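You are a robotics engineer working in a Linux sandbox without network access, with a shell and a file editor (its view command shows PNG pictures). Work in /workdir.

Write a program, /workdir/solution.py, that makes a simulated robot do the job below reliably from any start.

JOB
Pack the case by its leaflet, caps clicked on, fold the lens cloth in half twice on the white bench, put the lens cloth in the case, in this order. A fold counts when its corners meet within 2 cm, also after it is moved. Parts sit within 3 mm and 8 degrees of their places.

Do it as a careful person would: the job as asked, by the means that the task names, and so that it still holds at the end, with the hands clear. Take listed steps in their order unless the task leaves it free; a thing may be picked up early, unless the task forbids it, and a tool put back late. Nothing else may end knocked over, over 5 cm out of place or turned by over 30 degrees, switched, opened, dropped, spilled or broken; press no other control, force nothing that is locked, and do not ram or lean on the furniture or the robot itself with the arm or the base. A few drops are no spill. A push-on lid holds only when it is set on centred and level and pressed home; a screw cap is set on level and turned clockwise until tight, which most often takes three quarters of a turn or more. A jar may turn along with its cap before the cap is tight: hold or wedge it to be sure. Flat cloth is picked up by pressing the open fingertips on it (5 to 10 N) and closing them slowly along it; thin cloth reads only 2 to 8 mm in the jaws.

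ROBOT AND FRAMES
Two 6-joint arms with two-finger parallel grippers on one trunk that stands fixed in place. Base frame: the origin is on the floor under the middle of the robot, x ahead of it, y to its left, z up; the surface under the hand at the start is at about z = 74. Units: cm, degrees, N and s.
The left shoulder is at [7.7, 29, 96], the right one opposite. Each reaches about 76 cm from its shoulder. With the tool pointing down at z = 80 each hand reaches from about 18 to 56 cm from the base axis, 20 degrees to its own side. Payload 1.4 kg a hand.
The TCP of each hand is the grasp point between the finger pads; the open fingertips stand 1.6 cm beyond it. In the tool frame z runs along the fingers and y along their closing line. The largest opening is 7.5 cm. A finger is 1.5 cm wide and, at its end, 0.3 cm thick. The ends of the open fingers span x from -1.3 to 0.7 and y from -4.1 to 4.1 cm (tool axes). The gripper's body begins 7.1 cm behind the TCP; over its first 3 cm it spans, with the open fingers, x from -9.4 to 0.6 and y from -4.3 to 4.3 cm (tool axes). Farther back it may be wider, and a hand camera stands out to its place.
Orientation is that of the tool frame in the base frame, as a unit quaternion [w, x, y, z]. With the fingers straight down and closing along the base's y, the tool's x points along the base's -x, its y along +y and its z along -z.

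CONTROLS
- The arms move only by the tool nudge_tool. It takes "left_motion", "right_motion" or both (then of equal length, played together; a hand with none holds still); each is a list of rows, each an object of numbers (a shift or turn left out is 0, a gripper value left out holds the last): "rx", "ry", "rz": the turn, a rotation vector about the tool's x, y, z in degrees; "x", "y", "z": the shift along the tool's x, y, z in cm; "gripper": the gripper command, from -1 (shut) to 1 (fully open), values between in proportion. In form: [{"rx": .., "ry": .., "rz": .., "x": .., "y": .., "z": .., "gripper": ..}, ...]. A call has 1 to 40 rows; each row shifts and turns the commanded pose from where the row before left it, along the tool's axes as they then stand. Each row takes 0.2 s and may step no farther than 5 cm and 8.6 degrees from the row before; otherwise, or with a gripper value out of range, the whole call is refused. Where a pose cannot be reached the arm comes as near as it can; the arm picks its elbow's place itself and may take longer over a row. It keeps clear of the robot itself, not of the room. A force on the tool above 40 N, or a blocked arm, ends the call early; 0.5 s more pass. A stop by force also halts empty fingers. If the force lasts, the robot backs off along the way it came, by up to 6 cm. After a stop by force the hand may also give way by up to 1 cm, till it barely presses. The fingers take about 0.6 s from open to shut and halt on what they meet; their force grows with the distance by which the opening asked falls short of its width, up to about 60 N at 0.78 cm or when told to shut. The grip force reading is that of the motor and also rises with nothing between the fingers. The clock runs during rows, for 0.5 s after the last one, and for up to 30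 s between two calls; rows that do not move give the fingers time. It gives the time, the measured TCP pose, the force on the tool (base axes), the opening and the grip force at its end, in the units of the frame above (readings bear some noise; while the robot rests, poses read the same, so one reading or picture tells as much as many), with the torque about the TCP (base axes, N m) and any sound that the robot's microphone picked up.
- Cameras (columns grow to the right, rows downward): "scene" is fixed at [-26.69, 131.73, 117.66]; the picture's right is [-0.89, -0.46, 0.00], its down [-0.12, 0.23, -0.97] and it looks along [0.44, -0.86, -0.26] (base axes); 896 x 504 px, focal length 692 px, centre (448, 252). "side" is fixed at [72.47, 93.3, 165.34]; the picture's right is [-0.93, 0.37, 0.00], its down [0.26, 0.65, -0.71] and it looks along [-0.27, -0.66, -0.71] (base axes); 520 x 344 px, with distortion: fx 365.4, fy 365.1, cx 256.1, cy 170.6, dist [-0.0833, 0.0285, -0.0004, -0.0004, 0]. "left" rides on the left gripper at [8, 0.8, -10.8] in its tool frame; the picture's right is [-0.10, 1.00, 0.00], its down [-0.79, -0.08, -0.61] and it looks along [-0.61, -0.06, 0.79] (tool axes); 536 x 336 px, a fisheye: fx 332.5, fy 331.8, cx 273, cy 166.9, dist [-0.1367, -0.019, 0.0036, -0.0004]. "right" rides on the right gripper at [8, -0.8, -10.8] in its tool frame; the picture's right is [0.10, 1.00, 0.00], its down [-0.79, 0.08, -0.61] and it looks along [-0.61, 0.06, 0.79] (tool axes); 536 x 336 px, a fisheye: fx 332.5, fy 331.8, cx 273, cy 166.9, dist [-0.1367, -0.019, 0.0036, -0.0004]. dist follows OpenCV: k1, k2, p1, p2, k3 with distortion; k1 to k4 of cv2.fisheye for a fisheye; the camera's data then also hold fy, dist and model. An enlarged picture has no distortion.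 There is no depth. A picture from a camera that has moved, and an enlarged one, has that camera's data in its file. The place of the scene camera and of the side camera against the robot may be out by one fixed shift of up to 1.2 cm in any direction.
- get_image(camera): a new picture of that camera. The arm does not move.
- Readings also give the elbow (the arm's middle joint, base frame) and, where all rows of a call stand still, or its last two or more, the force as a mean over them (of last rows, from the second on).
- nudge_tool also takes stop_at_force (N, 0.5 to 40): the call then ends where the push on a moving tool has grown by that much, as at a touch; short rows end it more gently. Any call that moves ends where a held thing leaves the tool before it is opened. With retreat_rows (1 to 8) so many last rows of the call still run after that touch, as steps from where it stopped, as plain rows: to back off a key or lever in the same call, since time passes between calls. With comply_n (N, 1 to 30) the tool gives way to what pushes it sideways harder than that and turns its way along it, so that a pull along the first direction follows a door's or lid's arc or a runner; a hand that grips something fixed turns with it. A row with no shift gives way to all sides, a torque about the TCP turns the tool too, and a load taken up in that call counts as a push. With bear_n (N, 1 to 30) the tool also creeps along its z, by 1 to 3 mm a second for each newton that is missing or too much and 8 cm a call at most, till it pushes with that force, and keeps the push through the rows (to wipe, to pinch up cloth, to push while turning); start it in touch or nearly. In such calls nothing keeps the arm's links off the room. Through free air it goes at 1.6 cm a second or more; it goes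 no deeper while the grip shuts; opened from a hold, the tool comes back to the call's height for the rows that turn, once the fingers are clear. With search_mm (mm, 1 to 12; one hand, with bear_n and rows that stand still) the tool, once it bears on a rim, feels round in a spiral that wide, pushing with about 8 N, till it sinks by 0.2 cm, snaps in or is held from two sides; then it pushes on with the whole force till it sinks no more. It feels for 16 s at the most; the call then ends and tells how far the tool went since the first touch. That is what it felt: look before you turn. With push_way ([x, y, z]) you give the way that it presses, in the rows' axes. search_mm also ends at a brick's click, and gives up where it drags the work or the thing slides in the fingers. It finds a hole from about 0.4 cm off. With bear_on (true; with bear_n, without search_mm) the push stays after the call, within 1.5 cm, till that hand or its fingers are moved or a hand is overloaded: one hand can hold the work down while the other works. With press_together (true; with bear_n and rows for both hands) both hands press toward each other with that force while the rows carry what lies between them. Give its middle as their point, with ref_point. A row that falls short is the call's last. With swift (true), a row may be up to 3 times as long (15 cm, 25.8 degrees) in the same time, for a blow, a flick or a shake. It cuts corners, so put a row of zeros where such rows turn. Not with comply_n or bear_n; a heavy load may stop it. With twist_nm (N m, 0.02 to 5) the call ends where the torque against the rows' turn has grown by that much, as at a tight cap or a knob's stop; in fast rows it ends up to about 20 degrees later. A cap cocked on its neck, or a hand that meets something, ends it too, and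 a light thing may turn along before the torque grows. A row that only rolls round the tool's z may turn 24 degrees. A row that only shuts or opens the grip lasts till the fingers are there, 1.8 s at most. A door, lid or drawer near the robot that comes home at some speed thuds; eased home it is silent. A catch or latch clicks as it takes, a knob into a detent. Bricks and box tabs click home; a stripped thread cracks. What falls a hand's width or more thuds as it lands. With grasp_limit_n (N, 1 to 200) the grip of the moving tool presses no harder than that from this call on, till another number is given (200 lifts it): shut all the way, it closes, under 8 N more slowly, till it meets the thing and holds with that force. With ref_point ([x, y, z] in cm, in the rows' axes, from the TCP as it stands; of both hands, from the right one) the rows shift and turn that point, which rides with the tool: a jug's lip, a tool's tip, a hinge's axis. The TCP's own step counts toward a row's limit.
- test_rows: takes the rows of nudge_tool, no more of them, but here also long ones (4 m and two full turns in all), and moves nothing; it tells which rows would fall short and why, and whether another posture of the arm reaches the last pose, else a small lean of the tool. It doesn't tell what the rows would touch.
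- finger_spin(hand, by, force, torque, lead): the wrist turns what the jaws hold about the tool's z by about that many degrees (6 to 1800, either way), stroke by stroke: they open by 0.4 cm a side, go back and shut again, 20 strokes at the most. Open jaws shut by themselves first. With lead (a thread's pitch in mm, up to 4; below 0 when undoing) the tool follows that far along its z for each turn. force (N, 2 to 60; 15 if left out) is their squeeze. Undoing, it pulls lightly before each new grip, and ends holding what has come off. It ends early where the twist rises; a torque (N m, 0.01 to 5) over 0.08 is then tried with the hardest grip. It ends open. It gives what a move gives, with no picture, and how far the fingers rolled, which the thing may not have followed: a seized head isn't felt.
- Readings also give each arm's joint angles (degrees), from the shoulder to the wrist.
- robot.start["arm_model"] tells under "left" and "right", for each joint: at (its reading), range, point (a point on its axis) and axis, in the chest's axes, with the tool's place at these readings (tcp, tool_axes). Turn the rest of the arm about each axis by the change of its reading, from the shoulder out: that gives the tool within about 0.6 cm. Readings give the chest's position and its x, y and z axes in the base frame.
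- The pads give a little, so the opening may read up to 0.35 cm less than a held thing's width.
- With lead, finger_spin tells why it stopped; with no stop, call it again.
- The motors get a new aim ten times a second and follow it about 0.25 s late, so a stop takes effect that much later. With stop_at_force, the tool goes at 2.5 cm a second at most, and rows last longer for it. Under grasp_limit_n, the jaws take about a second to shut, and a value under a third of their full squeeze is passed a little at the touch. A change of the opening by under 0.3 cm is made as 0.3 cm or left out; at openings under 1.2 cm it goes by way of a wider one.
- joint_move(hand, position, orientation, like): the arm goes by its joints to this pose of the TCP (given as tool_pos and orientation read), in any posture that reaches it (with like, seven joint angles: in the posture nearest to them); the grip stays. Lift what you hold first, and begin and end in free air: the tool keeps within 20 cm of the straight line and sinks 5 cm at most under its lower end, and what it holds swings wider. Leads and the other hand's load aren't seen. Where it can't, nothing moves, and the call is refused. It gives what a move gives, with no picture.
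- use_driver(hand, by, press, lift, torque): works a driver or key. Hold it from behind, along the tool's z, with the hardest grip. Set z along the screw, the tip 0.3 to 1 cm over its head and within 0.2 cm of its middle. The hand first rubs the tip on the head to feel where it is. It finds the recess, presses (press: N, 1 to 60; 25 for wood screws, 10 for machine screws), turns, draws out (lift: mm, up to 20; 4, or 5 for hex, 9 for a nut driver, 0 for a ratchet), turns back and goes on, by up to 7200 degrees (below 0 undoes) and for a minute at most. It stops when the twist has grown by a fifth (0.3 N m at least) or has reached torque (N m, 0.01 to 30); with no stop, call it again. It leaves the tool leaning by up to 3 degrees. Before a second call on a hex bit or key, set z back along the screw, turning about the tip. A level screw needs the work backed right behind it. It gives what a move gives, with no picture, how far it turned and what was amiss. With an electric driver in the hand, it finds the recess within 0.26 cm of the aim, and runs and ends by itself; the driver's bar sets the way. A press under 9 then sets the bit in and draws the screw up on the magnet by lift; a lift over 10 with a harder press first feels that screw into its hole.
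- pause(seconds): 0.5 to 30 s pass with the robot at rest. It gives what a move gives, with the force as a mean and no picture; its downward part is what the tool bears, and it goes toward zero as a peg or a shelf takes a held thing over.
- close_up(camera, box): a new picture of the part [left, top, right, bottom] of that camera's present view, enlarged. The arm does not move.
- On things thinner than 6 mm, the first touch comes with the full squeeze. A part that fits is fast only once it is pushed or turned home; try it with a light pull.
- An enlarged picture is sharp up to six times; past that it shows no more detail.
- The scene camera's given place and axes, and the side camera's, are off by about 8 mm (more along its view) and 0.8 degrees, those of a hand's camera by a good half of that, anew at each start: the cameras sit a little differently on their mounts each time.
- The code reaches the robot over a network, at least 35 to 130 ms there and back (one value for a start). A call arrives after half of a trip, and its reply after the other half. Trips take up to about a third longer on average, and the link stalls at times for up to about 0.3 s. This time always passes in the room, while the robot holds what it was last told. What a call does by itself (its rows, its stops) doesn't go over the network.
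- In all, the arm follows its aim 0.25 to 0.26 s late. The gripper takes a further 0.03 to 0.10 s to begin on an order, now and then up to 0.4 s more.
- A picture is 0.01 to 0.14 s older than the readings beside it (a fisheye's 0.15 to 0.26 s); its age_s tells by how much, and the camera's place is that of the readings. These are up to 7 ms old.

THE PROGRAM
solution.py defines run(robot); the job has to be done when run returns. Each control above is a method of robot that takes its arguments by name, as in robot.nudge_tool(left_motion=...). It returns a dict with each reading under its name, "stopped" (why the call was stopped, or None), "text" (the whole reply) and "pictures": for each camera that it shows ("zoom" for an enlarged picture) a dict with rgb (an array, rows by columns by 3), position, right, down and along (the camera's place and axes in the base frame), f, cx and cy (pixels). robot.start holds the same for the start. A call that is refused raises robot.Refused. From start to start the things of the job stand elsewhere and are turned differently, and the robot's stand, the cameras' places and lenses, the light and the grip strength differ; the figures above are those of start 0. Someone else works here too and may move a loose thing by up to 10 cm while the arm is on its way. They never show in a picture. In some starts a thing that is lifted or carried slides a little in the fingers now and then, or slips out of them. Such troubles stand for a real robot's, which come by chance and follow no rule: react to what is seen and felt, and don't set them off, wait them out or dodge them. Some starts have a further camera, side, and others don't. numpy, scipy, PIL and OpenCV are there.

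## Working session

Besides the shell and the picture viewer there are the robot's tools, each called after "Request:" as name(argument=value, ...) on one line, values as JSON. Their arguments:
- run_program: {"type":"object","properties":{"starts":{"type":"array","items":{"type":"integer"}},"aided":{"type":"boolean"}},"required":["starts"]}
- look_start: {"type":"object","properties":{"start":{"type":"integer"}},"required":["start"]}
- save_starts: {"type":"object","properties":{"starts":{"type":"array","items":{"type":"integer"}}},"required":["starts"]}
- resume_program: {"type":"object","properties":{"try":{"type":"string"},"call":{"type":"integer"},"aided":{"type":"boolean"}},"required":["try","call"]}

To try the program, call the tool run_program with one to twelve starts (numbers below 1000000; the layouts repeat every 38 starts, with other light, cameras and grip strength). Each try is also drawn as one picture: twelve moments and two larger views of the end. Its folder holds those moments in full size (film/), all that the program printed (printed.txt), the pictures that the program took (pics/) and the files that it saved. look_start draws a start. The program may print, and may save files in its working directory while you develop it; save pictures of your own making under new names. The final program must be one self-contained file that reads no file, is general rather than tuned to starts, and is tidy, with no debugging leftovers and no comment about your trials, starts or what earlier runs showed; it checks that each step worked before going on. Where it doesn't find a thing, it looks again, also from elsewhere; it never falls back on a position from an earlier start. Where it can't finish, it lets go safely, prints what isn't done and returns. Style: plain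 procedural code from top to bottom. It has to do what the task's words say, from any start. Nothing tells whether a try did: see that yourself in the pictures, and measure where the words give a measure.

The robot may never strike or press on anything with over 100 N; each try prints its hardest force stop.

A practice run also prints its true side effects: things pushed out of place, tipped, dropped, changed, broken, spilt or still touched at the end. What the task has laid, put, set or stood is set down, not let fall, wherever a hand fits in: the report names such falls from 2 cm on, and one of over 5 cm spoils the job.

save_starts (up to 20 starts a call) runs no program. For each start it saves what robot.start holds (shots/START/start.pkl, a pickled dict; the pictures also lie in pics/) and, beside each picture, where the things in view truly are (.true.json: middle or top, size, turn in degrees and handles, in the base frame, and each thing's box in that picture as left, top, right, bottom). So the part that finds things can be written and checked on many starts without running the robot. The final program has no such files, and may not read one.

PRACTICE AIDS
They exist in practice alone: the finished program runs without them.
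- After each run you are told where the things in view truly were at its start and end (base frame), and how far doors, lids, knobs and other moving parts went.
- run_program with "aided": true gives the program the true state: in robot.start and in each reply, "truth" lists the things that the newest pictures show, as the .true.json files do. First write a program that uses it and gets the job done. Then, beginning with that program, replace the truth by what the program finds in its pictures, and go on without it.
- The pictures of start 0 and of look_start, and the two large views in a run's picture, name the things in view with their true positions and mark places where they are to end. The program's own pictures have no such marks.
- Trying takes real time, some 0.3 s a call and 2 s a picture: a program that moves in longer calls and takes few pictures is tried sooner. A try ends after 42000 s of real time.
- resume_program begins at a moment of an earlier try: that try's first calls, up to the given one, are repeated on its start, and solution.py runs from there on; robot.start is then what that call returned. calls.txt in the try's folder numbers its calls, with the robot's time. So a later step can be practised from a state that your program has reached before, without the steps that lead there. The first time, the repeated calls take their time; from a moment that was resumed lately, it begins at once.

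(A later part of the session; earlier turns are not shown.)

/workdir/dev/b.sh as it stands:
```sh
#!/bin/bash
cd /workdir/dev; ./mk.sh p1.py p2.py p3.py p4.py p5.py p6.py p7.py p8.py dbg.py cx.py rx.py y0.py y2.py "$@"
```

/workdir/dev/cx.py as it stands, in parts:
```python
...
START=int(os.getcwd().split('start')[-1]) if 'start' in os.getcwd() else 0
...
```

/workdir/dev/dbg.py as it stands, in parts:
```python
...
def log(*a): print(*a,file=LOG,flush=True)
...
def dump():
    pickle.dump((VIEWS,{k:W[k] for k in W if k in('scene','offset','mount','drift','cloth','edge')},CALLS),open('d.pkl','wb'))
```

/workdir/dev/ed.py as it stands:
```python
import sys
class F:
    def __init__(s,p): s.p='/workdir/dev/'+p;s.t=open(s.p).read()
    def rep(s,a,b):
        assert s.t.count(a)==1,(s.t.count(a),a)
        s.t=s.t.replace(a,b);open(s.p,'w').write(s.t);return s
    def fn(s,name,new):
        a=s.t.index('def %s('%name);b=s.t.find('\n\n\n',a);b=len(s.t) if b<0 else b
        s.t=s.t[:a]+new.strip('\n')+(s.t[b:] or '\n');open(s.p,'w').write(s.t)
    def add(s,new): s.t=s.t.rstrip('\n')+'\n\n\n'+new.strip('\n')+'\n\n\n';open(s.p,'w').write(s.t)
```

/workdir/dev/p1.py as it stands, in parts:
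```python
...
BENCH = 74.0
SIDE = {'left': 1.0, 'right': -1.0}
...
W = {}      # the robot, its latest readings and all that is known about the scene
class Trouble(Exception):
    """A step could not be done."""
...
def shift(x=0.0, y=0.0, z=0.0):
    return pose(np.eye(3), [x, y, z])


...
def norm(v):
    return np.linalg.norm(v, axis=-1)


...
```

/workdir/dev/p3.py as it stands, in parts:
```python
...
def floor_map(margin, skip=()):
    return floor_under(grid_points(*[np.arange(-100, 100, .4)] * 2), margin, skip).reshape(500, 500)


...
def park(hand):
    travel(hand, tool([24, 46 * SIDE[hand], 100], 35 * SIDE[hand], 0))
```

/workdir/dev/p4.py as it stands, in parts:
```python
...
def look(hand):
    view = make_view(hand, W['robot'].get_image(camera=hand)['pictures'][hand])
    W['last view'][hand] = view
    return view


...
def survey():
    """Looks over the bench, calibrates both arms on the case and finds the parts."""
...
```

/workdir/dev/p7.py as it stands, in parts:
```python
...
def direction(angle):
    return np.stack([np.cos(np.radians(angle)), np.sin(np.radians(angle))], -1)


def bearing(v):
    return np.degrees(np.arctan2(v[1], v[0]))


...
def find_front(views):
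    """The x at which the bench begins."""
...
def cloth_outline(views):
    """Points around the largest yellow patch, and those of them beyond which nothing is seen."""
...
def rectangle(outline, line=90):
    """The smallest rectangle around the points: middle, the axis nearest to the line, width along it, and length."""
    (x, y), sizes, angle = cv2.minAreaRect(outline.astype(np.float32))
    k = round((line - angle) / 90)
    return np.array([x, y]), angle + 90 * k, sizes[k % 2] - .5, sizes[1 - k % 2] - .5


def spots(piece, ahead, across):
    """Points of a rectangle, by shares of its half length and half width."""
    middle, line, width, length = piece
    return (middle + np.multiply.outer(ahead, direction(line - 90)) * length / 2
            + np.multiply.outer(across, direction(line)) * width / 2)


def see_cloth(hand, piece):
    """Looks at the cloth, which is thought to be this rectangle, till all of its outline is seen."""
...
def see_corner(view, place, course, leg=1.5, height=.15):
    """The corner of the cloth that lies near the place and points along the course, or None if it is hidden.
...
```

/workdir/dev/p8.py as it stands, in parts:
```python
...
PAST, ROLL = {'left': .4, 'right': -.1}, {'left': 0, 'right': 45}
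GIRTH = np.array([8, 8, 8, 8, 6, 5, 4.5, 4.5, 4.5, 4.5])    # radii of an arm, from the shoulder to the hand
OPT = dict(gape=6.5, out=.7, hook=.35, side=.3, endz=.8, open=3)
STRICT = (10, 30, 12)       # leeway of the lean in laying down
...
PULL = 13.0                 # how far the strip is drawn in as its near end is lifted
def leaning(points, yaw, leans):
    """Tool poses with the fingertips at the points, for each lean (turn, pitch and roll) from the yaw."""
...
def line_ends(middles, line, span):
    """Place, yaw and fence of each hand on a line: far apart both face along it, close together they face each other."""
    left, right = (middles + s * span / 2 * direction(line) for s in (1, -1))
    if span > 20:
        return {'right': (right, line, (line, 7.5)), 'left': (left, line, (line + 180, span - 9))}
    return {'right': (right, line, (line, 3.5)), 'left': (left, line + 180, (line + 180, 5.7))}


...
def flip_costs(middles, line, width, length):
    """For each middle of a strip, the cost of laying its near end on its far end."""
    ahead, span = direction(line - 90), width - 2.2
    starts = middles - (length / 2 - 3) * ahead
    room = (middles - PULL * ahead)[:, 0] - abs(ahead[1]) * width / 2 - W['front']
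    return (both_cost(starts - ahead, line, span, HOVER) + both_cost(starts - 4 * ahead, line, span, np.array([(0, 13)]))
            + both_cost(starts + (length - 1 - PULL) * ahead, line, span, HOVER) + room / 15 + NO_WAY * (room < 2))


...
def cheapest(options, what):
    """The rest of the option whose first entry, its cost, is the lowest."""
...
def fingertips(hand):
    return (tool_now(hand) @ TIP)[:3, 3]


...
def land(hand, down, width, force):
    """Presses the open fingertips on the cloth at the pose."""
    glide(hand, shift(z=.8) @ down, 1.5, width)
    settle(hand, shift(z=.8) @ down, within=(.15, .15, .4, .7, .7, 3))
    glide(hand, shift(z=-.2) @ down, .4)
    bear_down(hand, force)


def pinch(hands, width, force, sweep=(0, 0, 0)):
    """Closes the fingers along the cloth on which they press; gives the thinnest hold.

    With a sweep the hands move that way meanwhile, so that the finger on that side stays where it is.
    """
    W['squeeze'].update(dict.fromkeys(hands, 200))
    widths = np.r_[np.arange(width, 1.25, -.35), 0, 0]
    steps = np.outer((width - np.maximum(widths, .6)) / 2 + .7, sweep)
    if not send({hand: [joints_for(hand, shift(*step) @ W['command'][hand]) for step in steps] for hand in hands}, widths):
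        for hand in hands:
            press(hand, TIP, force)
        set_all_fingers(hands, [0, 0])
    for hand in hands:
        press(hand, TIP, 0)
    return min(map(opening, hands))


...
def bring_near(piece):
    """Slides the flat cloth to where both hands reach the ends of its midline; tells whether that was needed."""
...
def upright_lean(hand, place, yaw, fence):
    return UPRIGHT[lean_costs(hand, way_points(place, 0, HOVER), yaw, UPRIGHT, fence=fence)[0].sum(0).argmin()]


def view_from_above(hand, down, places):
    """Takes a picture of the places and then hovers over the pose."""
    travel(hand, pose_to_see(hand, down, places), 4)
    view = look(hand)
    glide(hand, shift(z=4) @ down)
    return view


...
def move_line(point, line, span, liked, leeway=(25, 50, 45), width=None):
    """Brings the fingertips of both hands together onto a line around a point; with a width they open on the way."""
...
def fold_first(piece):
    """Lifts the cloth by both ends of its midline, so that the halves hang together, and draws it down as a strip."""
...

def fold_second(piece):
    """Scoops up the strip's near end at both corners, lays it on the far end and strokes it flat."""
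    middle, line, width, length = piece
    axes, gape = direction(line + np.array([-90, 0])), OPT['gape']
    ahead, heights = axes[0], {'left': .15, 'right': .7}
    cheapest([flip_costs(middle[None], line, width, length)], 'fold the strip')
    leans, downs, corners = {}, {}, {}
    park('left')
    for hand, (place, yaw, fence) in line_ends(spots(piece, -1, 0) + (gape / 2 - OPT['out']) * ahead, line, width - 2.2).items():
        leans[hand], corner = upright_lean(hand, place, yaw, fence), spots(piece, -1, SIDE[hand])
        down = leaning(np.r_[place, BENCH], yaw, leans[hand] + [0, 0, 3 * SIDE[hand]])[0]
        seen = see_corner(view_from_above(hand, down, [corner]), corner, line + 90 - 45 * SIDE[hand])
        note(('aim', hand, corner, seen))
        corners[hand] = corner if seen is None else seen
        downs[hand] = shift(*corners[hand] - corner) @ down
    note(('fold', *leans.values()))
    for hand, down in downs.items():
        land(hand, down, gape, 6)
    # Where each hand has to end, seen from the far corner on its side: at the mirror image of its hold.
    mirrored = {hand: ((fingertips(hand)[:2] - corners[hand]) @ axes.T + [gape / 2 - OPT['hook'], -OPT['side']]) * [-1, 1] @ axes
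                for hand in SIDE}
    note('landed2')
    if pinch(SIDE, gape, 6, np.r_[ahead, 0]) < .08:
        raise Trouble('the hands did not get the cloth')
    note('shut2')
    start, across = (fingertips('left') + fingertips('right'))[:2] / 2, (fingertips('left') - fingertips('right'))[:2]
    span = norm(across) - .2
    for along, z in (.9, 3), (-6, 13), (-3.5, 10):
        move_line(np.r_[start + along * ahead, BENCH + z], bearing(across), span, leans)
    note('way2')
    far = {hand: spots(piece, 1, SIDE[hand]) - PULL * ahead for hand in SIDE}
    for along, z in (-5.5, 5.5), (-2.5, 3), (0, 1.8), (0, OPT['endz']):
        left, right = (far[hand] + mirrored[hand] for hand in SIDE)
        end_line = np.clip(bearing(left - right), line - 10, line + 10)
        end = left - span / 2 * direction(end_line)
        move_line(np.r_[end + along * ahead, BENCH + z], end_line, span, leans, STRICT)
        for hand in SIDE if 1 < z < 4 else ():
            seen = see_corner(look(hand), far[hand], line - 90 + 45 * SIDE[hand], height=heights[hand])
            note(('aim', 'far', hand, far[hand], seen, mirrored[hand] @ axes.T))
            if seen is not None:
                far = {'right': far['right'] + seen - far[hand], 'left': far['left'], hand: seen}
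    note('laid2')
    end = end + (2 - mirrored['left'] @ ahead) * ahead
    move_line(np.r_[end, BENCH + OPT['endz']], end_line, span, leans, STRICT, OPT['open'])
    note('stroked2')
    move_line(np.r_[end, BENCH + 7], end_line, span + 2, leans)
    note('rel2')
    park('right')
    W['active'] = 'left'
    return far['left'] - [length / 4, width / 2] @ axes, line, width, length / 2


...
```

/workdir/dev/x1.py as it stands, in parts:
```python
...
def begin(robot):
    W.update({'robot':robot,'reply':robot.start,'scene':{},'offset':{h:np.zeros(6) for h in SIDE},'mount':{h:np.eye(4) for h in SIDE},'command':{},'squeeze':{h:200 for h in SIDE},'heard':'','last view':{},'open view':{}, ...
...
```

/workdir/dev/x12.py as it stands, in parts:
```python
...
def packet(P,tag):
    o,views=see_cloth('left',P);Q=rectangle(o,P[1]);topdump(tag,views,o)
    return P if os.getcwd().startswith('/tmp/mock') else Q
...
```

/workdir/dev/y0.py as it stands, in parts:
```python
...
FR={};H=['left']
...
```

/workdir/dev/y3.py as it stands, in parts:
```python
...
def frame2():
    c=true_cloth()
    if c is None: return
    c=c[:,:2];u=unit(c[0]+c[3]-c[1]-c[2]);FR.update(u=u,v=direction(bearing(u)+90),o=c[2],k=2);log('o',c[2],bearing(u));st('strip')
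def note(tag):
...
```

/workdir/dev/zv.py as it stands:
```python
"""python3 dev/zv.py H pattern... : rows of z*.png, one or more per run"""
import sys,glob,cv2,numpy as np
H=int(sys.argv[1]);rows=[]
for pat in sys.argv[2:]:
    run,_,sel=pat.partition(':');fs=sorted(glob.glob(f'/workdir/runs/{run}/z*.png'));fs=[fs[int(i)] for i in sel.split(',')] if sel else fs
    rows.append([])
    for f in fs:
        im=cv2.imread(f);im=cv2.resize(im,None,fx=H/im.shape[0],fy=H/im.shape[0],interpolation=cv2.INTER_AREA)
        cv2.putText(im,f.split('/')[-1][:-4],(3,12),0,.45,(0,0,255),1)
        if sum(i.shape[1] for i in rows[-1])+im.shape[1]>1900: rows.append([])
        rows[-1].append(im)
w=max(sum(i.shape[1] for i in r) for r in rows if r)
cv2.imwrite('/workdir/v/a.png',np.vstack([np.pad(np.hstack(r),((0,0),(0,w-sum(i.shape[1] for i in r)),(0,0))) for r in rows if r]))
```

```bash
cd /workdir/runs; for s in 137 122 125 144 194; do echo == $s; grep -E "^(shut2|z26|z19|way2|laid2|rel2)" 070_start$s/log.txt | cut -c1-128; done; for s in 175 163 157 182; do echo == $s; grep -E "^(shut2|way2|laid2|rel2|aim far left)" 070_start$s/log.txt| cut -c1-128; done; cd ../dev; python3 zv.py 230 070_start137:2,3,4,5,6 070_start125:2,3,4,5,6 070_start144:2,3,4,5,6 070_start194:2,3,4,5,6 070_start175:2,3,4 070_start157:2,3,4
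```

```text
== 137
shut2   u [27.4  2.3  2.5 27.4] v [ 0.7 -1.   0.  -0.5] z [0.2 2.2 0.4 0.1] max 25.3 w 0.81 0.25 [ 1.5 -1.4 -0.1] [  2.  -12.8  
z26     u [-0.1 -3.  -2.  -0.5] v [ 0.9 -1.5 -0.7  0.1] z [ 1.5 28.6 26.9  1. ] max 27.8 w 0.81 0.25 [-2.5 -1.6 26.4] [ -2.1 -12
z19     u [ 0.5  6.9  7.5 -1.2] v [ 0.1 -1.2 -0.5 -2.1] z [ 0.1 21.7 19.9  0.1] max 23.1 w 0.84 0.25 [ 6.5 -1.5 19.2] [  6.8 -12
way2    u [ 0.4 16.  16.6 -0.7] v [ 0.1 -0.7  0.1 -2.2] z [ 0.1 13.9 12.1  0.1] max 21.8 w 0.84 0.25 [15.7 -1.  11.4] [ 16.  -12
laid2   u [ 0.4  2.   2.4 -0.7] v [ 0.1 -1.5 -0.6 -2.1] z [0.1 3.1 1.1 0.1] max 4.0 w 0.81 0.25 [ 1.1 -1.8  0.8] [  3.3 -12.6   
rel2    u [ 0.4 -0.   0.8 -0.7] v [ 0.1 -0.8 -0.5 -2.1] z [0.1 0.5 0.6 0.1] max 2.4 w 5.46 5.46 [-1.6 -0.9  6.9] [  1.1 -13.7   
== 122
shut2   u [27.7  2.6  2.6 27.5] v [ 0.7 -0.  -0.3 -0.5] z [0.1 0.4 0.  0.1] max 25.1 w 0.22 0.26 [ 2.3 -0.3 -0.4] [  2.5 -11.3  
z26     u [ 0.7 -2.  -1.9 -0.5] v [ 2.9 -0.2 -0.4  0.9] z [ 2.4 27.3 26.9  1.8] max 25.6 w 0.22 0.26 [-2.  -0.4 26.4] [ -1.3 -11
z19     u [3.8 6.9 7.  1.7] v [ 2.2 -0.1 -0.3 -0.1] z [ 0.1 19.9 19.5  0.1] max 20.5 w 0.22 0.26 [ 6.9 -0.4 19. ] [  7.2 -11.3  
way2    u [ 3.7 16.1 16.1  1.8] v [ 2.3 -0.1 -0.4 -0.4] z [ 0.1 12.1 11.7  0.1] max 18.7 w 0.22 0.26 [15.9 -0.4 11.3] [ 16.1 -11
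laid2   u [3.7 4.8 4.9 1.9] v [ 2.3  1.9  1.6 -0.4] z [0.1 1.6 1.2 0.1] max 3.9 w 0.22 0.26 [4.5 1.7 0.8] [ 5.2 -8.8  1.3] 126
rel2    u [3.7 3.7 3.5 1.9] v [ 2.3  2.   2.2 -0.4] z [0.1 0.3 0.1 0.1] max 3.2 w 5.52 5.5 [1.6 2.6 6.9] [  3.1 -10.2   6.9] 128
== 125
shut2   u [25.7  2.9  2.9 27.2] v [ 2.3 -0.6 -0.7 -0.7] z [0.1 0.9 0.6 0.1] max 24.3 w 0.25 0.62 [ 2.7 -1.2  0. ] [  2.5 -11.7  
z26     u [ 0.6 -1.9 -1.8 -0.1] v [ 4.3 -0.4 -0.5  1.6] z [ 3.  27.  26.7  1.6] max 25.5 w 0.25 0.29 [-1.5 -1.3 26.3] [ -1.4 -11
z19     u [ 3.2  7.2  7.2 -0.6] v [ 3.7 -0.6 -0.7  0.6] z [ 0.1 19.8 19.4  0.1] max 21.2 w 0.23 0.29 [ 7.4 -1.4 18.9] [  7.3 -11
way2    u [ 2.4 16.3 16.3 -0.7] v [ 3.9 -1.  -1.1  0.3] z [ 0.1 12.2 11.8  0.1] max 20.9 w 0.23 0.29 [16.4 -1.6 11.1] [ 16.4 -11
laid2   u [ 2.1  2.   2.  -0.8] v [3.9 3.4 3.3 0.4] z [0.  1.3 1.  0.1] max 4.6 w 0.23 0.29 [1.9 2.7 0.6] [ 3.9 -7.   1.3] 114
rel2    u [ 2.1  0.7  1.2 -0.8] v [3.9 4.  4.1 0.4] z [0.1 0.5 0.9 0.1] max 4.6 w 5.5 5.49 [-0.9  3.8  6.9] [ 1.2 -8.4  6.6] 116
== 144
shut2   u [27.1  2.6  2.5 27.2] v [ 0.8 -0.5 -0.1 -0.3] z [0.2 0.4 0.1 0.1] max 24.7 w 0.2 0.28 [ 2.1 -0.4 -0.3] [  2.3 -12.7   
z26     u [ 2.3 -2.1 -2.   1.7] v [ 3.4 -0.2  0.1  1.7] z [ 3.  27.1 26.8  2.4] max 25.0 w 0.19 0.28 [-2.  -0.5 26.4] [ -1.4 -12
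z19     u [3.3 6.8 6.9 2. ] v [ 1.6 -0.4 -0.1  0.1] z [ 0.2 20.  19.7  0. ] max 20.6 w 0.19 0.28 [ 6.8 -0.4 19.2] [  7.3 -12.7  
way2    u [ 3.1 16.  16.   2.1] v [ 1.4 -0.4  0.   0.2] z [ 0.1 12.1 11.8  0. ] max 18.5 w 0.19 0.28 [15.7 -0.2 11.3] [ 16.3 -12
laid2   u [3.3 2.9 3.  2.1] v [1.4 0.7 1.  0.2] z [0.1 1.3 1.  0. ] max 1.8 w 0.19 0.26 [2.4 0.6 0.6] [  2.  -11.2   1.1] 116
rel2    u [3.1 1.3 1.3 1.9] v [ 1.4  0.2  0.7 -0.3] z [0.1 1.4 1.5 0. ] max 2.5 w 5.46 5.46 [-0.1  1.8  6.9] [ -0.9 -12.5   7. ]
== 194
shut2   u [27.4  2.7  2.8 27.4] v [ 1.2  0.3 -0.2 -0.6] z [0.1 0.1 0.1 0.1] max 24.7 w 0.24 0.66 [ 1.5 -0.  -0.1] [  1.7 -11.   
z26     u [-1.4 -2.1 -2.1 -2.9] v [ 5.2  0.3 -0.2  2.9] z [ 3.2 27.  27.1  2.7] max 24.6 w 0.24 0.28 [-2.5 -0.3 26.6] [ -2.4 -10
z19     u [4.1 7.1 7.1 1.4] v [ 2.1  0.3 -0.1  0.7] z [ 0.1 20.  20.   0.1] max 20.7 w 0.24 0.28 [ 6.5 -0.1 19.4] [  6.6 -10.9  
way2    u [ 4.1 16.1 16.1  1.2] v [ 2.1  0.5 -0.1  0.3] z [ 0.1 11.7 11.7  0.1] max 18.9 w 0.24 0.24 [15.2  0.  11.2] [ 15.5 -10
laid2   u [ 3.2  2.9  2.9 -0. ] v [1.9 2.  1.6 0.3] z [0.1 0.9 1.  0.1] max 3.5 w 0.24 0.28 [1.6 1.6 0.7] [ 1.8 -8.9  1.3] 113
rel2    u [ 2.1  1.6  1.5 -1.7] v [ 1.1  1.   0.5 -0.2] z [0.1 0.1 0.1 0.1] max 4.1 w 5.53 5.46 [-0.8  2.5  7. ] [ -1.3 -10.4   
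== 175
shut2   u [27.8  2.6  2.6 27.6] v [ 0.7 -3.3 -1.4 -0.3] z [0.2 3.4 1.3 0.1] max 25.7 w 0.18 0.4 [ 1.6 -4.2 -0.4] [  2.3 -13.1   
way2    u [13.  -0.8 -0.9 13. ] v [ 4.  -3.7 -1.7  2.5] z [ 0.1 13.9 11.8  0.1] max 21.0 w 0.18 0.4 [-1.6 -4.4 10.1] [ -0.8 -13.
aim far left [50.29 23.79] None [-2.81 -4.05]
aim far left [50.29 23.79] None [-2.81 -4.05]
aim far left [50.29 23.79] None [-2.81 -4.05]
laid2   u [13.4 12.9 13.1 13. ] v [ 4.  -3.  -1.   2.5] z [0.1 4.7 2.6 0.1] max 8.3 w 0.18 0.4 [11.9 -3.7  0.7] [ 11.5 -12.1   1
rel2    u [13.4 18.1 15.8 13. ] v [ 4.  -0.6 -0.2  2.5] z [0.1 0.1 0.2 0.1] max 6.6 w 2.99 2.95 [16.8 -2.8  6.4] [ 15.9 -13.5   
== 163
shut2   u [26.3  1.1  1.8 27.5] v [ 1.9 -1.5 -1.1 -1.2] z [0.1 1.6 0.2 0.1] max 26.5 w 0.29 0.29 [ 3.4 -3.3 -0. ] [  2.7 -11.8  
way2    u [12.9 -1.4 -0.8 14.4] v [ 3.  -0.8 -0.6 -0. ] z [ 0.1 11.4 10.7  0.1] max 19.4 w 0.29 0.29 [ 0.1 -3.3 10.3] [ -0.7 -11
aim far left [44.94 22.24] None [-2.94 -4.36]
aim far left [44.94 22.24] None [-2.94 -4.36]
aim far left [44.94 22.24] None [-2.94 -4.36]
laid2   u [13.  11.1 11.6 14.4] v [ 3.2 -0.8 -0.6  0.1] z [0.1 1.7 1.  0.1] max 4.7 w 0.29 0.29 [12.4 -3.4  0.5] [ 12.3 -11.5   
rel2    u [13.  16.4 14.8 14.5] v [ 3.2 -1.  -0.5  0. ] z [0.1 0.5 1.3 0.1] max 5.4 w 2.99 2.95 [17.7 -2.   6.6] [ 17.  -12.6   
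== 157
shut2   u [27.9  2.1  2.7 27.7] v [ 0.4 -0.4 -0.1 -0.7] z [0.2 0.7 0.  0.1] max 25.8 w 0.25 0.25 [ 2.4 -2.  -0.2] [  2.6 -11.9  
way2    u [14.8 -1.4 -0.7 14.6] v [ 1.7 -0.7 -0.5  0.7] z [ 0.2 11.5 10.6  0.1] max 19.9 w 0.25 0.25 [-0.9 -2.2 10.3] [ -0.5 -12
aim far left [49.21 25.85] None [-2.85 -2.99]
aim far left [49.21 25.85] [49.23 26.97] [-2.85 -2.99]
aim far left [49.23 26.97] [49.49 27.23] [-2.85 -2.99]
laid2   u [15.3 11.4 12.  14.7] v [1.8 1.  1.1 0.8] z [0.2 1.9 1.  0.1] max 4.3 w 0.25 0.25 [11.7 -0.6  0.9] [ 11.6 -10.    0.7]
rel2    u [15.3 15.7 14.3 14.7] v [2.  1.6 1.7 0.9] z [0.1 1.4 1.8 0.1] max 2.0 w 3.04 3.01 [16.8  0.6  6.9] [ 16.6 -11.2   6. ]
== 182
shut2   u [27.4  1.6  1.7 27.4] v [ 0.  -0.9 -0.4 -0.5] z [0.1 0.7 0.  0.1] max 25.9 w 0.54 0.29 [ 2.2 -2.4 -0.2] [  2.3 -12.7  
way2    u [13.8 -2.1 -1.6 13.9] v [ 1.9 -0.6 -0.2  1.4] z [ 0.1 10.9 10.1  0.1] max 19.4 w 0.26 0.29 [-1.4 -2.3 10.1] [ -1.  -12
aim far left [44.75 20.13] None [-2.41 -2.79]
aim far left [44.75 20.13] None [-2.41 -2.79]
aim far left [44.75 20.13] [43.37 22.12] [-2.41 -2.79]
laid2   u [13.8 10.5 11.  13.8] v [2.8 1.2 1.8 2.1] z [0.2 1.7 0.9 0.1] max 3.9 w 0.26 0.29 [11.  -0.2  0.8] [ 11.6 -10.    1.1]
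rel2    u [13.8 15.3 14.2 13.8] v [2.8 1.6 1.8 2.1] z [0.2 1.3 1.8 0.1] max 2.3 w 2.97 2.97 [15.5  0.9  6.7] [ 15.8 -11.1   6.6]
```

View /workdir/v/a.png

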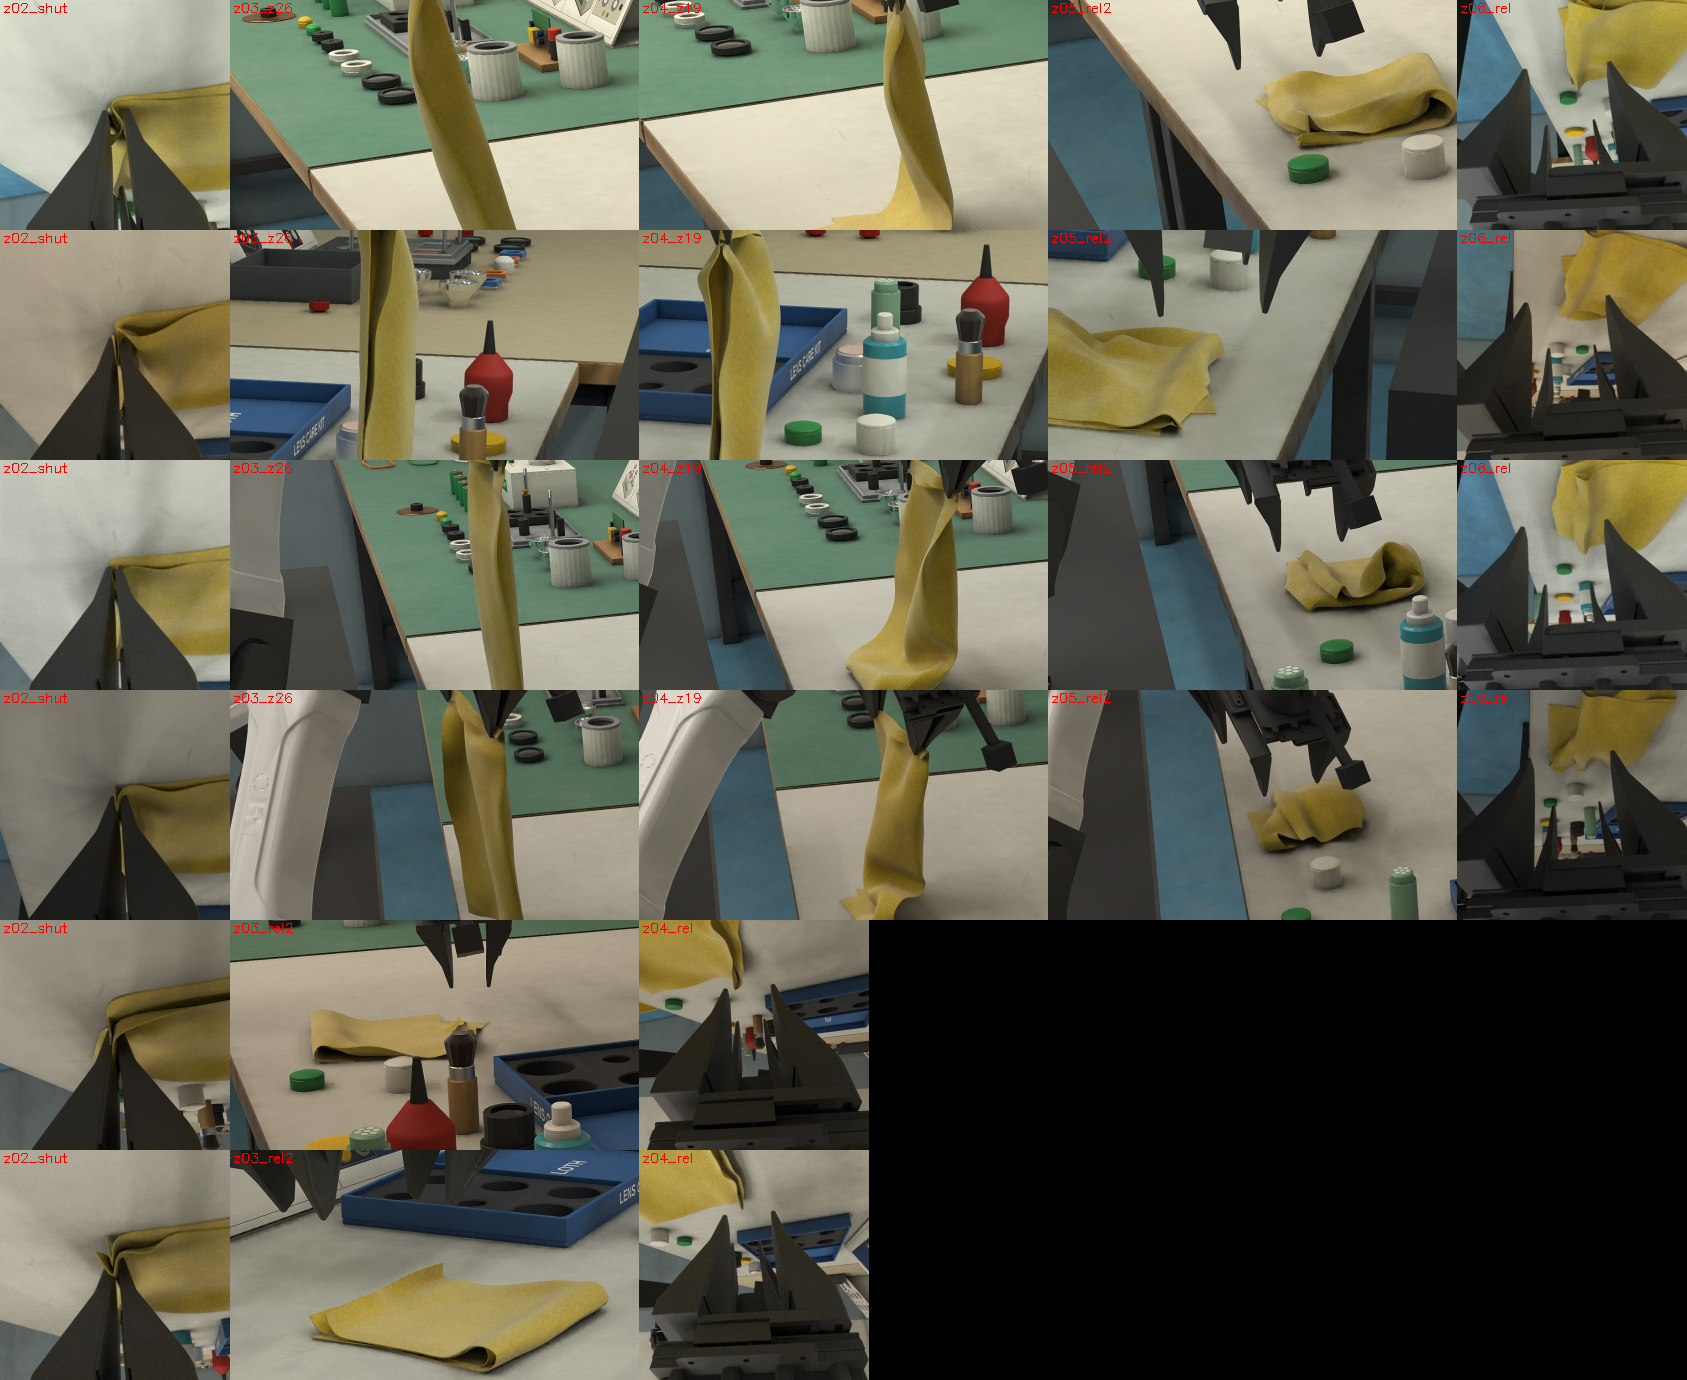

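```bash
cd /workdir/runs; for s in 52 61 68; do echo == $s; grep -E "^(rel2|waited|on |off)" 068_start$s/log.txt | cut -c1-128; done; cd ../dev; python3 zv.py 400 070_start157:3,4 070_start182:3,4 070_start160:3,4
```

```text
== 52
rel2    u [17.  15.3 15.5 15.6] v [-2.8 -0.5 -0.1 -0.1] z [0.1 0.2 1.3 0.1] max 3.2 w 4.35 4.32 [17.2 -0.1  4.1] [ 16.5 -13.    
waited  u [17.  15.3 15.5 15.6] v [-2.8 -0.5 -0.1 -0.1] z [0.1 0.2 1.3 0.1] max 3.2 w 7.51 4.32 [ 9.1 -6.5 16.7] [ -0.7 -73.9  2
on -1   u [17.8 16.6 18.3 16.6] v [-3.  -0.6 -0.6 -0.3] z [0.1 0.1 0.3 0.1] max 3.0 w 0.0 4.32 [16.8 -1.5 -0.2] [ -0.7 -73.9  23
off     u [17.8 16.5 17.7 16.6] v [-3.  -0.5 -0.4 -0.3] z [0.1 0.1 1.2 0.1] max 3.0 w 0.0 4.32 [16.7 -1.5  4.3] [ -0.7 -73.9  23
on -12  u [18.5 16.6 17.7 16.6] v [-2.1 -0.1  0.4  0.2] z [0.1 0.1 1.2 0.1] max 3.0 w 0.0 4.32 [ 16.6 -13.   -0.1] [ -0.7 -73.9 
off     u [18.4 16.6 17.7 16.6] v [-2.1 -0.1  0.4  0.2] z [0.1 0.1 1.2 0.1] max 3.0 w 0.0 4.32 [ 16.7 -12.9   4. ] [ -0.7 -73.9 
on -7   u [19.9 18.  20.9 17.9] v [-2.1  0.   0.2  0.2] z [0.1 0.2 0.6 0.1] max 3.0 w 0.0 4.32 [16.7 -7.5 -0.1] [ -0.7 -73.9  23
off     u [19.9 18.  19.8 17.9] v [-2.1  0.   0.3  0.2] z [0.1 0.1 0.9 0.1] max 3.0 w 0.0 4.32 [16.6 -7.3  4. ] [ -0.7 -73.9  23
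== 61
rel2    u [16.  15.1 14.4 13.9] v [-0.2  0.7  1.3  2.3] z [0.1 0.3 0.9 0.2] max 3.2 w 4.35 4.56 [17.2  0.2  6.4] [ 18.1 -11.5   
waited  u [16.  15.1 14.4 13.9] v [-0.2  0.7  1.3  2.3] z [0.1 0.3 0.9 0.2] max 3.2 w 7.5 4.56 [ 7.8 -4.3 16.7] [  4.6 -72.9  24
== 68
rel2    u [15.7 11.9 11.7 14.3] v [0.  3.3 3.4 2.4] z [0.1 0.2 1.7 0.1] max 5.5 w 4.32 4.52 [14.1  3.9  6.5] [ 10.1 -10.2   1.5]
waited  u [15.8 12.1 11.9 14.4] v [-0.9  2.7  2.8  1.8] z [0.1 0.2 1.7 0.1] max 5.6 w 7.49 4.52 [ 5.5 -7.4 16.6] [-14.1 -63.9  2
```

View /workdir/v/a.png

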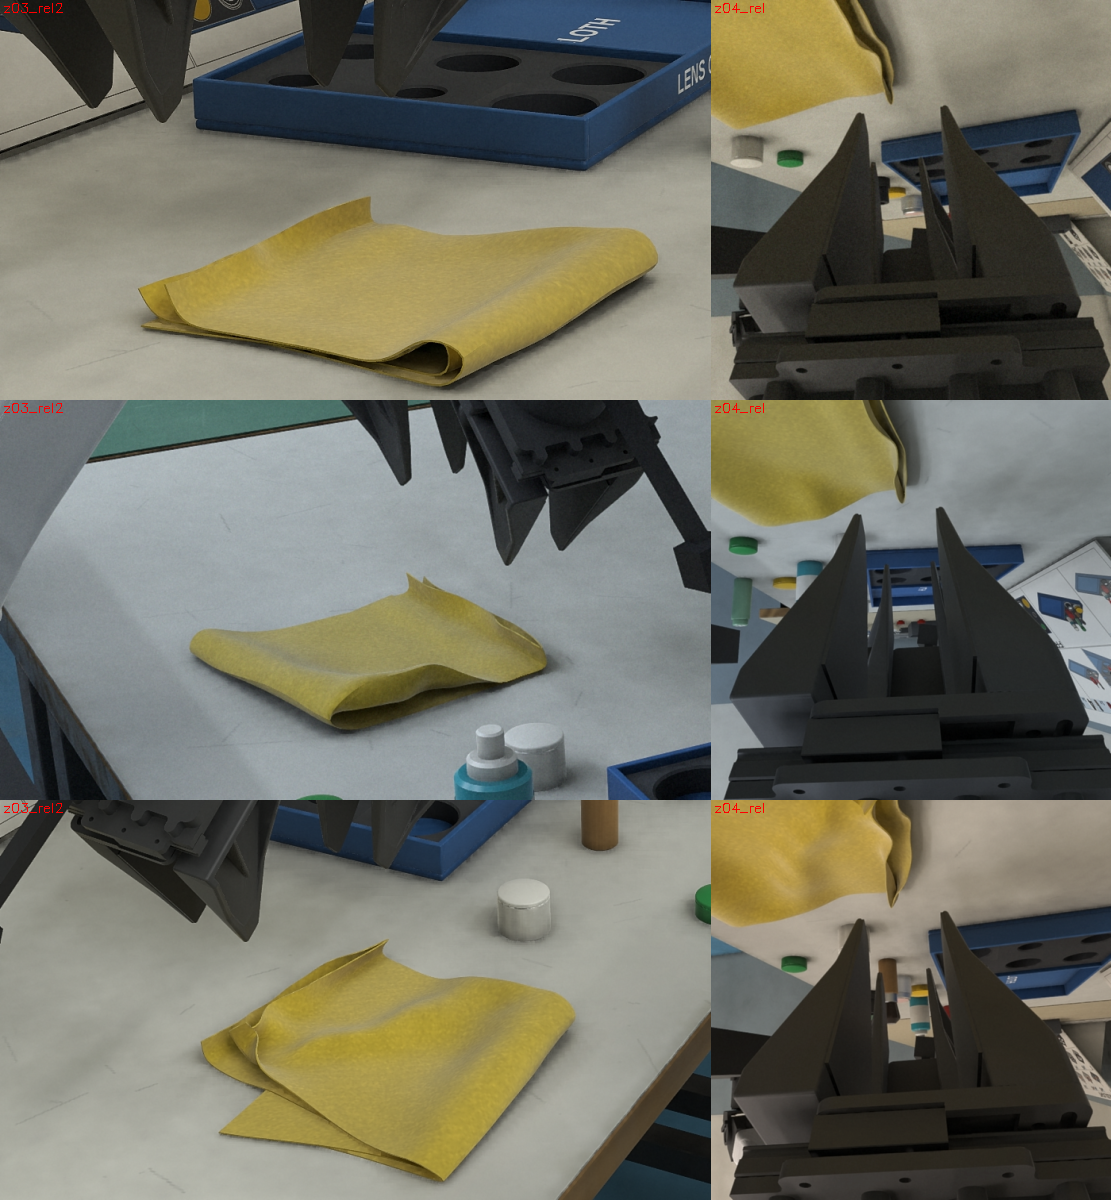

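```bash
cd /workdir/runs; for d in 05[7-9]_* 06[0-5]_*; do echo "== $d $(head -1 $d/log.txt | cut -c1-100)"; grep -E " u \[" $d/log.txt | tail -n +1 | awk 'NR==1{next} {a[NR]=$0} END{for(i=NR-2;i<=NR;i++) if(i>1) print substr(a[i],1,125)}'; done
```

```text
== 057_start46 11.741257021965122 [-90.03  15.17] [78.46 46.31]
z6           u [ 6.8 -6.5 -7.   6.7] v [ 0.7 -0.8 -0.4  0.4] z [0.2 0.2 0.1 0.1] max 13.8 w 0.35 0.2 5
z9           u [ 3.9 -3.1 -3.4  2.7] v [-0.4 -0.6 -0.1  1.1] z [0.1 0.4 0.1 0.1] max 7.3 w 0.35 0.2 6
z12          u [ 0.6 -1.6  0.4  0.7] v [-0.4 -0.5 -0.3  1. ] z [2.5 2.8 2.3 2.6] max 2.8 w 0.35 0.2 7
== 058_start46 again 056_start46
step15       u [ 2.  -1.9 -1.4  1.3] v [-0.2 -0.4  0.4  0.3] z [3.7 3.7 3.  3.3] max 3.9 w 0.2 0.16 55
step1        u [ 0.5 -0.9  0.   0.3] v [-0.3 -0.3  0.1  0.7] z [0.4 0.1 0.1 0.3] max 1.6 w 0.2 0.16 61
rel          u [ 0.5 -0.9  0.1  0.4] v [-0.3 -0.3  0.1  0.6] z [0.3 0.1 0.1 0.2] max 1.6 w 3.59 3.55 63
== 059_start42 again 056_start42
== 060_start43 again 056_start43
step15       u [ 0.6 -1.  -0.7  1.1] v [-1.6  1.   0.9 -0.4] z [3.1 4.3 3.2 3.1] max 3.3 w 0.39 0.16 41
step1        u [ 0.8 -1.5  0.2  0.7] v [-1.9  1.6  1.  -0.7] z [0.4 0.1 0.1 0.3] max 4.2 w 0.37 0.16 47
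rel          u [ 0.7 -1.5  0.2  0.6] v [-1.9  1.6  0.9 -0.7] z [0.4 0.1 0.2 0.3] max 4.1 w 3.58 3.56 49
== 061_start68 again 056_start68
step15       u [ 1.3 -1.4 -1.   1.1] v [-0.6  0.2  1.  -0.5] z [3.4 4.  3.3 3.2] max 2.9 w 0.2 0.17 54
step1        u [ 0.2 -0.9  0.2  0.4] v [-1.   1.   1.3 -1.3] z [0.4 0.1 0.3 0.3] max 2.6 w 0.2 0.17 60
rel          u [ 0.3 -0.9  0.3  0.4] v [-1.   1.   1.3 -1.4] z [0.4 0.2 0.3 0.3] max 2.7 w 3.56 3.56 62
== 062_start46 again 056_start46 6.5 3 .8 7
step15       u [ 1.9 -1.4 -0.9  0.4] v [ 0.6 -1.1 -0.5  1. ] z [3.6 4.  3.3 3.4] max 3.7 w 0.35 0.23 9
step1        u [ 0.7 -1.  -0.2  0.6] v [ 1.3 -1.  -0.3  0.1] z [0.3 0.  0.1 0.2] max 2.9 w 0.35 0.23 15
rel          u [ 0.5 -1.  -0.1  0.5] v [ 1.6 -1.2 -0.5  0. ] z [0.1 0.  0.1 0.3] max 3.2 w 3.35 3.31 17
== 063_start46 again 056_start46
laid    u [28.8 17.4 17.6 28.1] v [ 0.7 -5.5 -5.4  0. ] z [0.2 1.3 1.2 0.1] max 13.0 w 0.0 0.23 [23.7 -3.7 -0.2] [ 23.8 -11.8
open    u [28.7 18.4 18.1 28. ] v [ 0.8 -4.8 -4.   0.1] z [0.2 0.6 0.7 0.1] max 11.7 w 5.11 5.11 [26.8 -3.7  0.6] [27.8 -9.8 
rel     u [28.6 18.1 18.  28. ] v [ 0.7 -5.3 -4.1  0. ] z [0.2 0.8 0.8 0.1] max 12.1 w 5.11 5.11 [26.9 -4.5  4. ] [ 25.9 -12.
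== 064_start46 again 056_start46
laid    u [28.  16.9 16.6 27.5] v [ 0.4 -7.3 -8.4 -0.3] z [0.2 1.7 1.9 0.1] max 14.5 w 0.0 0.82 [23.1 -3.7  0.1] [ 24.1 -12.2
open    u [32.6 16.9 16.6 31.7] v [-0.7 -7.3 -8.1 -1.1] z [0.1 2.2 2.3 0.1] max 17.8 w 4.99 5.03 [25.  -3.9  0.3] [ 26.1 -12.
rel     u [32.7 16.9 16.3 31.9] v [-2.2 -7.8 -8.8 -2.6] z [0.1 2.3 2.3 0.1] max 17.9 w 5.03 5.03 [25.5 -4.7  0.5] [ 24.3 -14.
== 065_start46 again 056_start46
laid    u [28.4 24.3 24.4 27.9] v [ 0.5 -0.1 -0.2 -0.3] z [0.1 1.5 1.1 0.1] max 4.4 w 0.27 0.23 [24.3 -1.3  0.9] [ 25.  -13.4
open    u [28.4 28.3 26.6 27.9] v [ 0.6 -0.2  0.1 -0.3] z [0.2 1.5 1.8 0.1] max 2.4 w 5.07 4.99 [26.8 -1.1  0.9] [ 27.2 -13.2
rel     u [29.3 28.6 27.5 28.5] v [-2.3 -2.9 -2.5 -2.9] z [0.2 1.5 1.8 0.1] max 2.4 w 5.07 4.99 [25.9 -1.2  1.6] [ 25.4 -15.1
```

```bash
cd /workdir/dev; grep -E "^(landed2|shut2|z26)" ../runs/070_start119/log.txt ../runs/070_start232/log.txt -h| cut -c1-140; cat > e1.py <<'EOF'
from ed import F
f=F('p8.py')
f.rep("OPT = dict(gape=6.5, out=.7, hook=.35, side=.3, endz=.8, open=3)","OPT = dict(gape=4.7, out=.9, hook=3.2, side=.4, endz=.8, inl=2.0, lead=1.3, dip=2.7)")
f.rep("/ 2 + .7, sweep)","/ 2 + OPT['lead'], sweep)")
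f.rep("(line + 180, 5.7))}","(line + 180, 3.5))}")
f.rep("width - 2.2\n","width - 3.1\n")
f.fn('fold_second','''
def fold_second(piece):
    """Scoops up the strip's near end at both corners, lays it on the far end and strokes it flat."""
    middle, line, width, length = piece
    axes, gape, inl = direction(line + np.array([-90, 0])), OPT['gape'], OPT['inl']
    cheapest([flip_costs(middle[None], line, width, length)], 'fold the strip')
    leans, downs, corners = {}, {}, {}
    park('left')
    for hand, (place, yaw, fence) in line_ends(spots(piece, -1, 0) + [gape / 2 - OPT['out'], (1.1 - inl) / 2] @ axes, line, width - 1.1 - inl).items():
        leans[hand], corner = upright_lean(hand, place, yaw, fence), spots(piece, -1, SIDE[hand])
        down = leaning(np.r_[place, BENCH], yaw, leans[hand] + [0, 0, 3 * SIDE[hand]])[0]
        seen = see_corner(view_from_above(hand, down, [corner]), corner, line + 90 - 45 * SIDE[hand])
        note(('aim', hand, corner, seen))
        corners[hand] = corner if seen is None else seen
        downs[hand] = shift(*corners[hand] - corner) @ down
    note(('fold', *leans.values()))
    for hand, down in downs.items():
        land(hand, down, gape, 6)
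    inset = (corners['left'] - fingertips('left')[:2]) @ axes[1]
    note('landed2')
    if pinch(SIDE, gape, 6, np.r_[axes[0], 0]) < .08:
        raise Trouble('the hands did not get the cloth')
    note('shut2')
    start, across = (fingertips('left') + fingertips('right'))[:2] / 2, (fingertips('left') - fingertips('right'))[:2]
    span, turn = norm(across) - .2, 0
    for along, z in (.9, 3), (-6, 13), (-3, 10.5):
        move_line(np.r_[start + along * axes[0], BENCH + z], bearing(across), span, leans)
    note('way2')
    far = spots(piece, 1, 1) + [-PULL, 1.3] @ axes
    for along, aside, z in (-5, 1.5, 5), (-2.5, 1.5, 2.7), (0, .5, 1.8), (0, 0, OPT['endz']):
        end = far + [along - OPT['hook'], aside - inset - OPT['side']] @ axes - span / 2 * direction(line + turn)
        move_line(np.r_[end, BENCH + z], line + turn, span, leans, STRICT)
        seen = see_corner(look('left'), far, line - 45) if aside else None
        note(('aim', 'far', far, seen, inset))
        far = far if seen is None else seen
        other = see_corner(look('right'), far - width * axes[1], line - 135, height=1.2) if aside and not along else None
        turn = turn if other is None else np.clip(bearing(far - other) - line, -6, 6)
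    note('laid2')
    for along, z in (OPT['dip'], .7), (OPT['dip'], -.4), (OPT['dip'], .8), (OPT['dip'] + 1.5, 1.3):
        move_line(np.r_[end + (along + 1.5) * axes[0], BENCH + z], line + turn, span, leans, STRICT, 3)
        note('stroked2')
    move_line(np.r_[end + 6 * axes[0], BENCH + 7], line + turn, span + 2, leans)
    note('rel2')
    park('right')
    W['active'] = 'left'
    return far - [length / 4, width / 2] @ axes, line, width, length / 2
''')
EOF
python3 e1.py
cat > x26.py <<'EOF'


def run(robot):
    begin(robot);OPT.update(VAR.get(START,{}));print(VAR.get(START));ROLL['left']=OPT.get('roll',ROLL['left'])
    try:
        views=survey();o,_=cloth_outline(views);W['front']=find_front(views)
        W['floor']=floor_map(1.5);P=rectangle(o)
        for attempt in range(4):
            o,views=see_cloth('left',P);P=rectangle(o)
            if attempt==3 or not bring_near(P): break
        dump();log('FLAT call',len(CALLS),P)
        Q=packet(fold_first(P),'strip');dump();log('STRIP call',len(CALLS),Q);frame2();FR['pics']=('rel2',)
        Q=fold_second(Q);dump();log('PACKET call',len(CALLS),Q)
    except Exception: log(traceback.format_exc());print('FAILED',traceback.format_exc()[-100:])
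    dump()


VAR={213:dict(roll=-30),198:dict(roll=-30),201:dict(roll=-30),195:dict(roll=-45),220:dict(roll=-45),270:dict(roll=-45),251:dict(roll=30),239:dict(roll=30)}
EOF
./b.sh y3.py x26.py; time timeout 550 python3 mock.py 23; tail -5 /tmp/mock/log.txt
```

```text
landed2 u [28.3  0.2  0.  28.1] v [ 0.4 -0.1  0.  -0.5] z [0.2 0.2 0.1 0.1] max 28.3 w 4.64 4.7 [ 0.7 -0.1 -0.2] [  0.9 -12.4   0.2] 100
shut2   u [27.6  2.3  2.4 27.5] v [ 0.5 -0.2 -0.2 -0.5] z [0.2 1.2 0.1 0.1] max 25.3 w 0.84 0.38 [ 2.1 -0.2 -0.2] [  2.3 -12.3   0.4] 105
z26     u [-0.6 -2.  -7.4  0.6] v [  3.3  -1.2 -10.6  -5.5] z [ 2.7 27.1 19.4  0.1] max 27.5 w 0.22 0.38 [-1.9 -0.4 26.5] [ -1.6 -12.2  26.2
landed2 u [28.2  0.   0.  28.1] v [ 0.9  0.   0.  -0.9] z [0.1 0.2 0.1 0.1] max 28.2 w 4.7 4.66 [ 0.6 -5.2  1. ] [  1.  -11.3   0. ] 98
None
fold 1 gap 28.4 28.3 shear -0.5 -0.5
rel2 u [ 14.3 -13.8 -14.3  13.8] v [ 14.2  14.2 -14.2 -14.2] max 40.3
MOCK 23 done 74 calls 214 s sim 48 s real
stroked2 u [28.6  0.5  0.  28.1] v [28.4 28.3  0.  -0. ] z [0.1 0.1 0.1 0.1] max 40.3 w 3.0 3.0 [ 8.6 12.5  0. ] [-5.9 11.1 -0. ] 100
stroked2 u [28.6  0.5  0.  28.1] v [28.4 28.3  0.  -0. ] z [0.1 0.1 0.1 0.1] max 40.3 w 3.0 3.0 [ 8.6 12.5  0.7] [-5.9 11.1  0.6] 101
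stroked2 u [28.6  0.5  0.  28.1] v [28.4 28.3  0.  -0. ] z [0.1 0.1 0.1 0.1] max 40.3 w 3.0 3.0 [ 8.8 11.   1.2] [-5.8  9.6  1.2] 102
rel2    u [28.6  0.5  0.  28.1] v [28.4 28.3  0.  -0. ] z [0.1 0.1 0.1 0.1] max 40.3 w 3.0 3.0 [ 9.7 10.8  6.9] [-6.7  9.2  6.9] 103
PACKET call 104 (array([42.22, 18.34]), 80, 13.949646949768066, 13.812285423278809)
real	0m48.933s
user	1m4.027s
sys	0m3.160s
```

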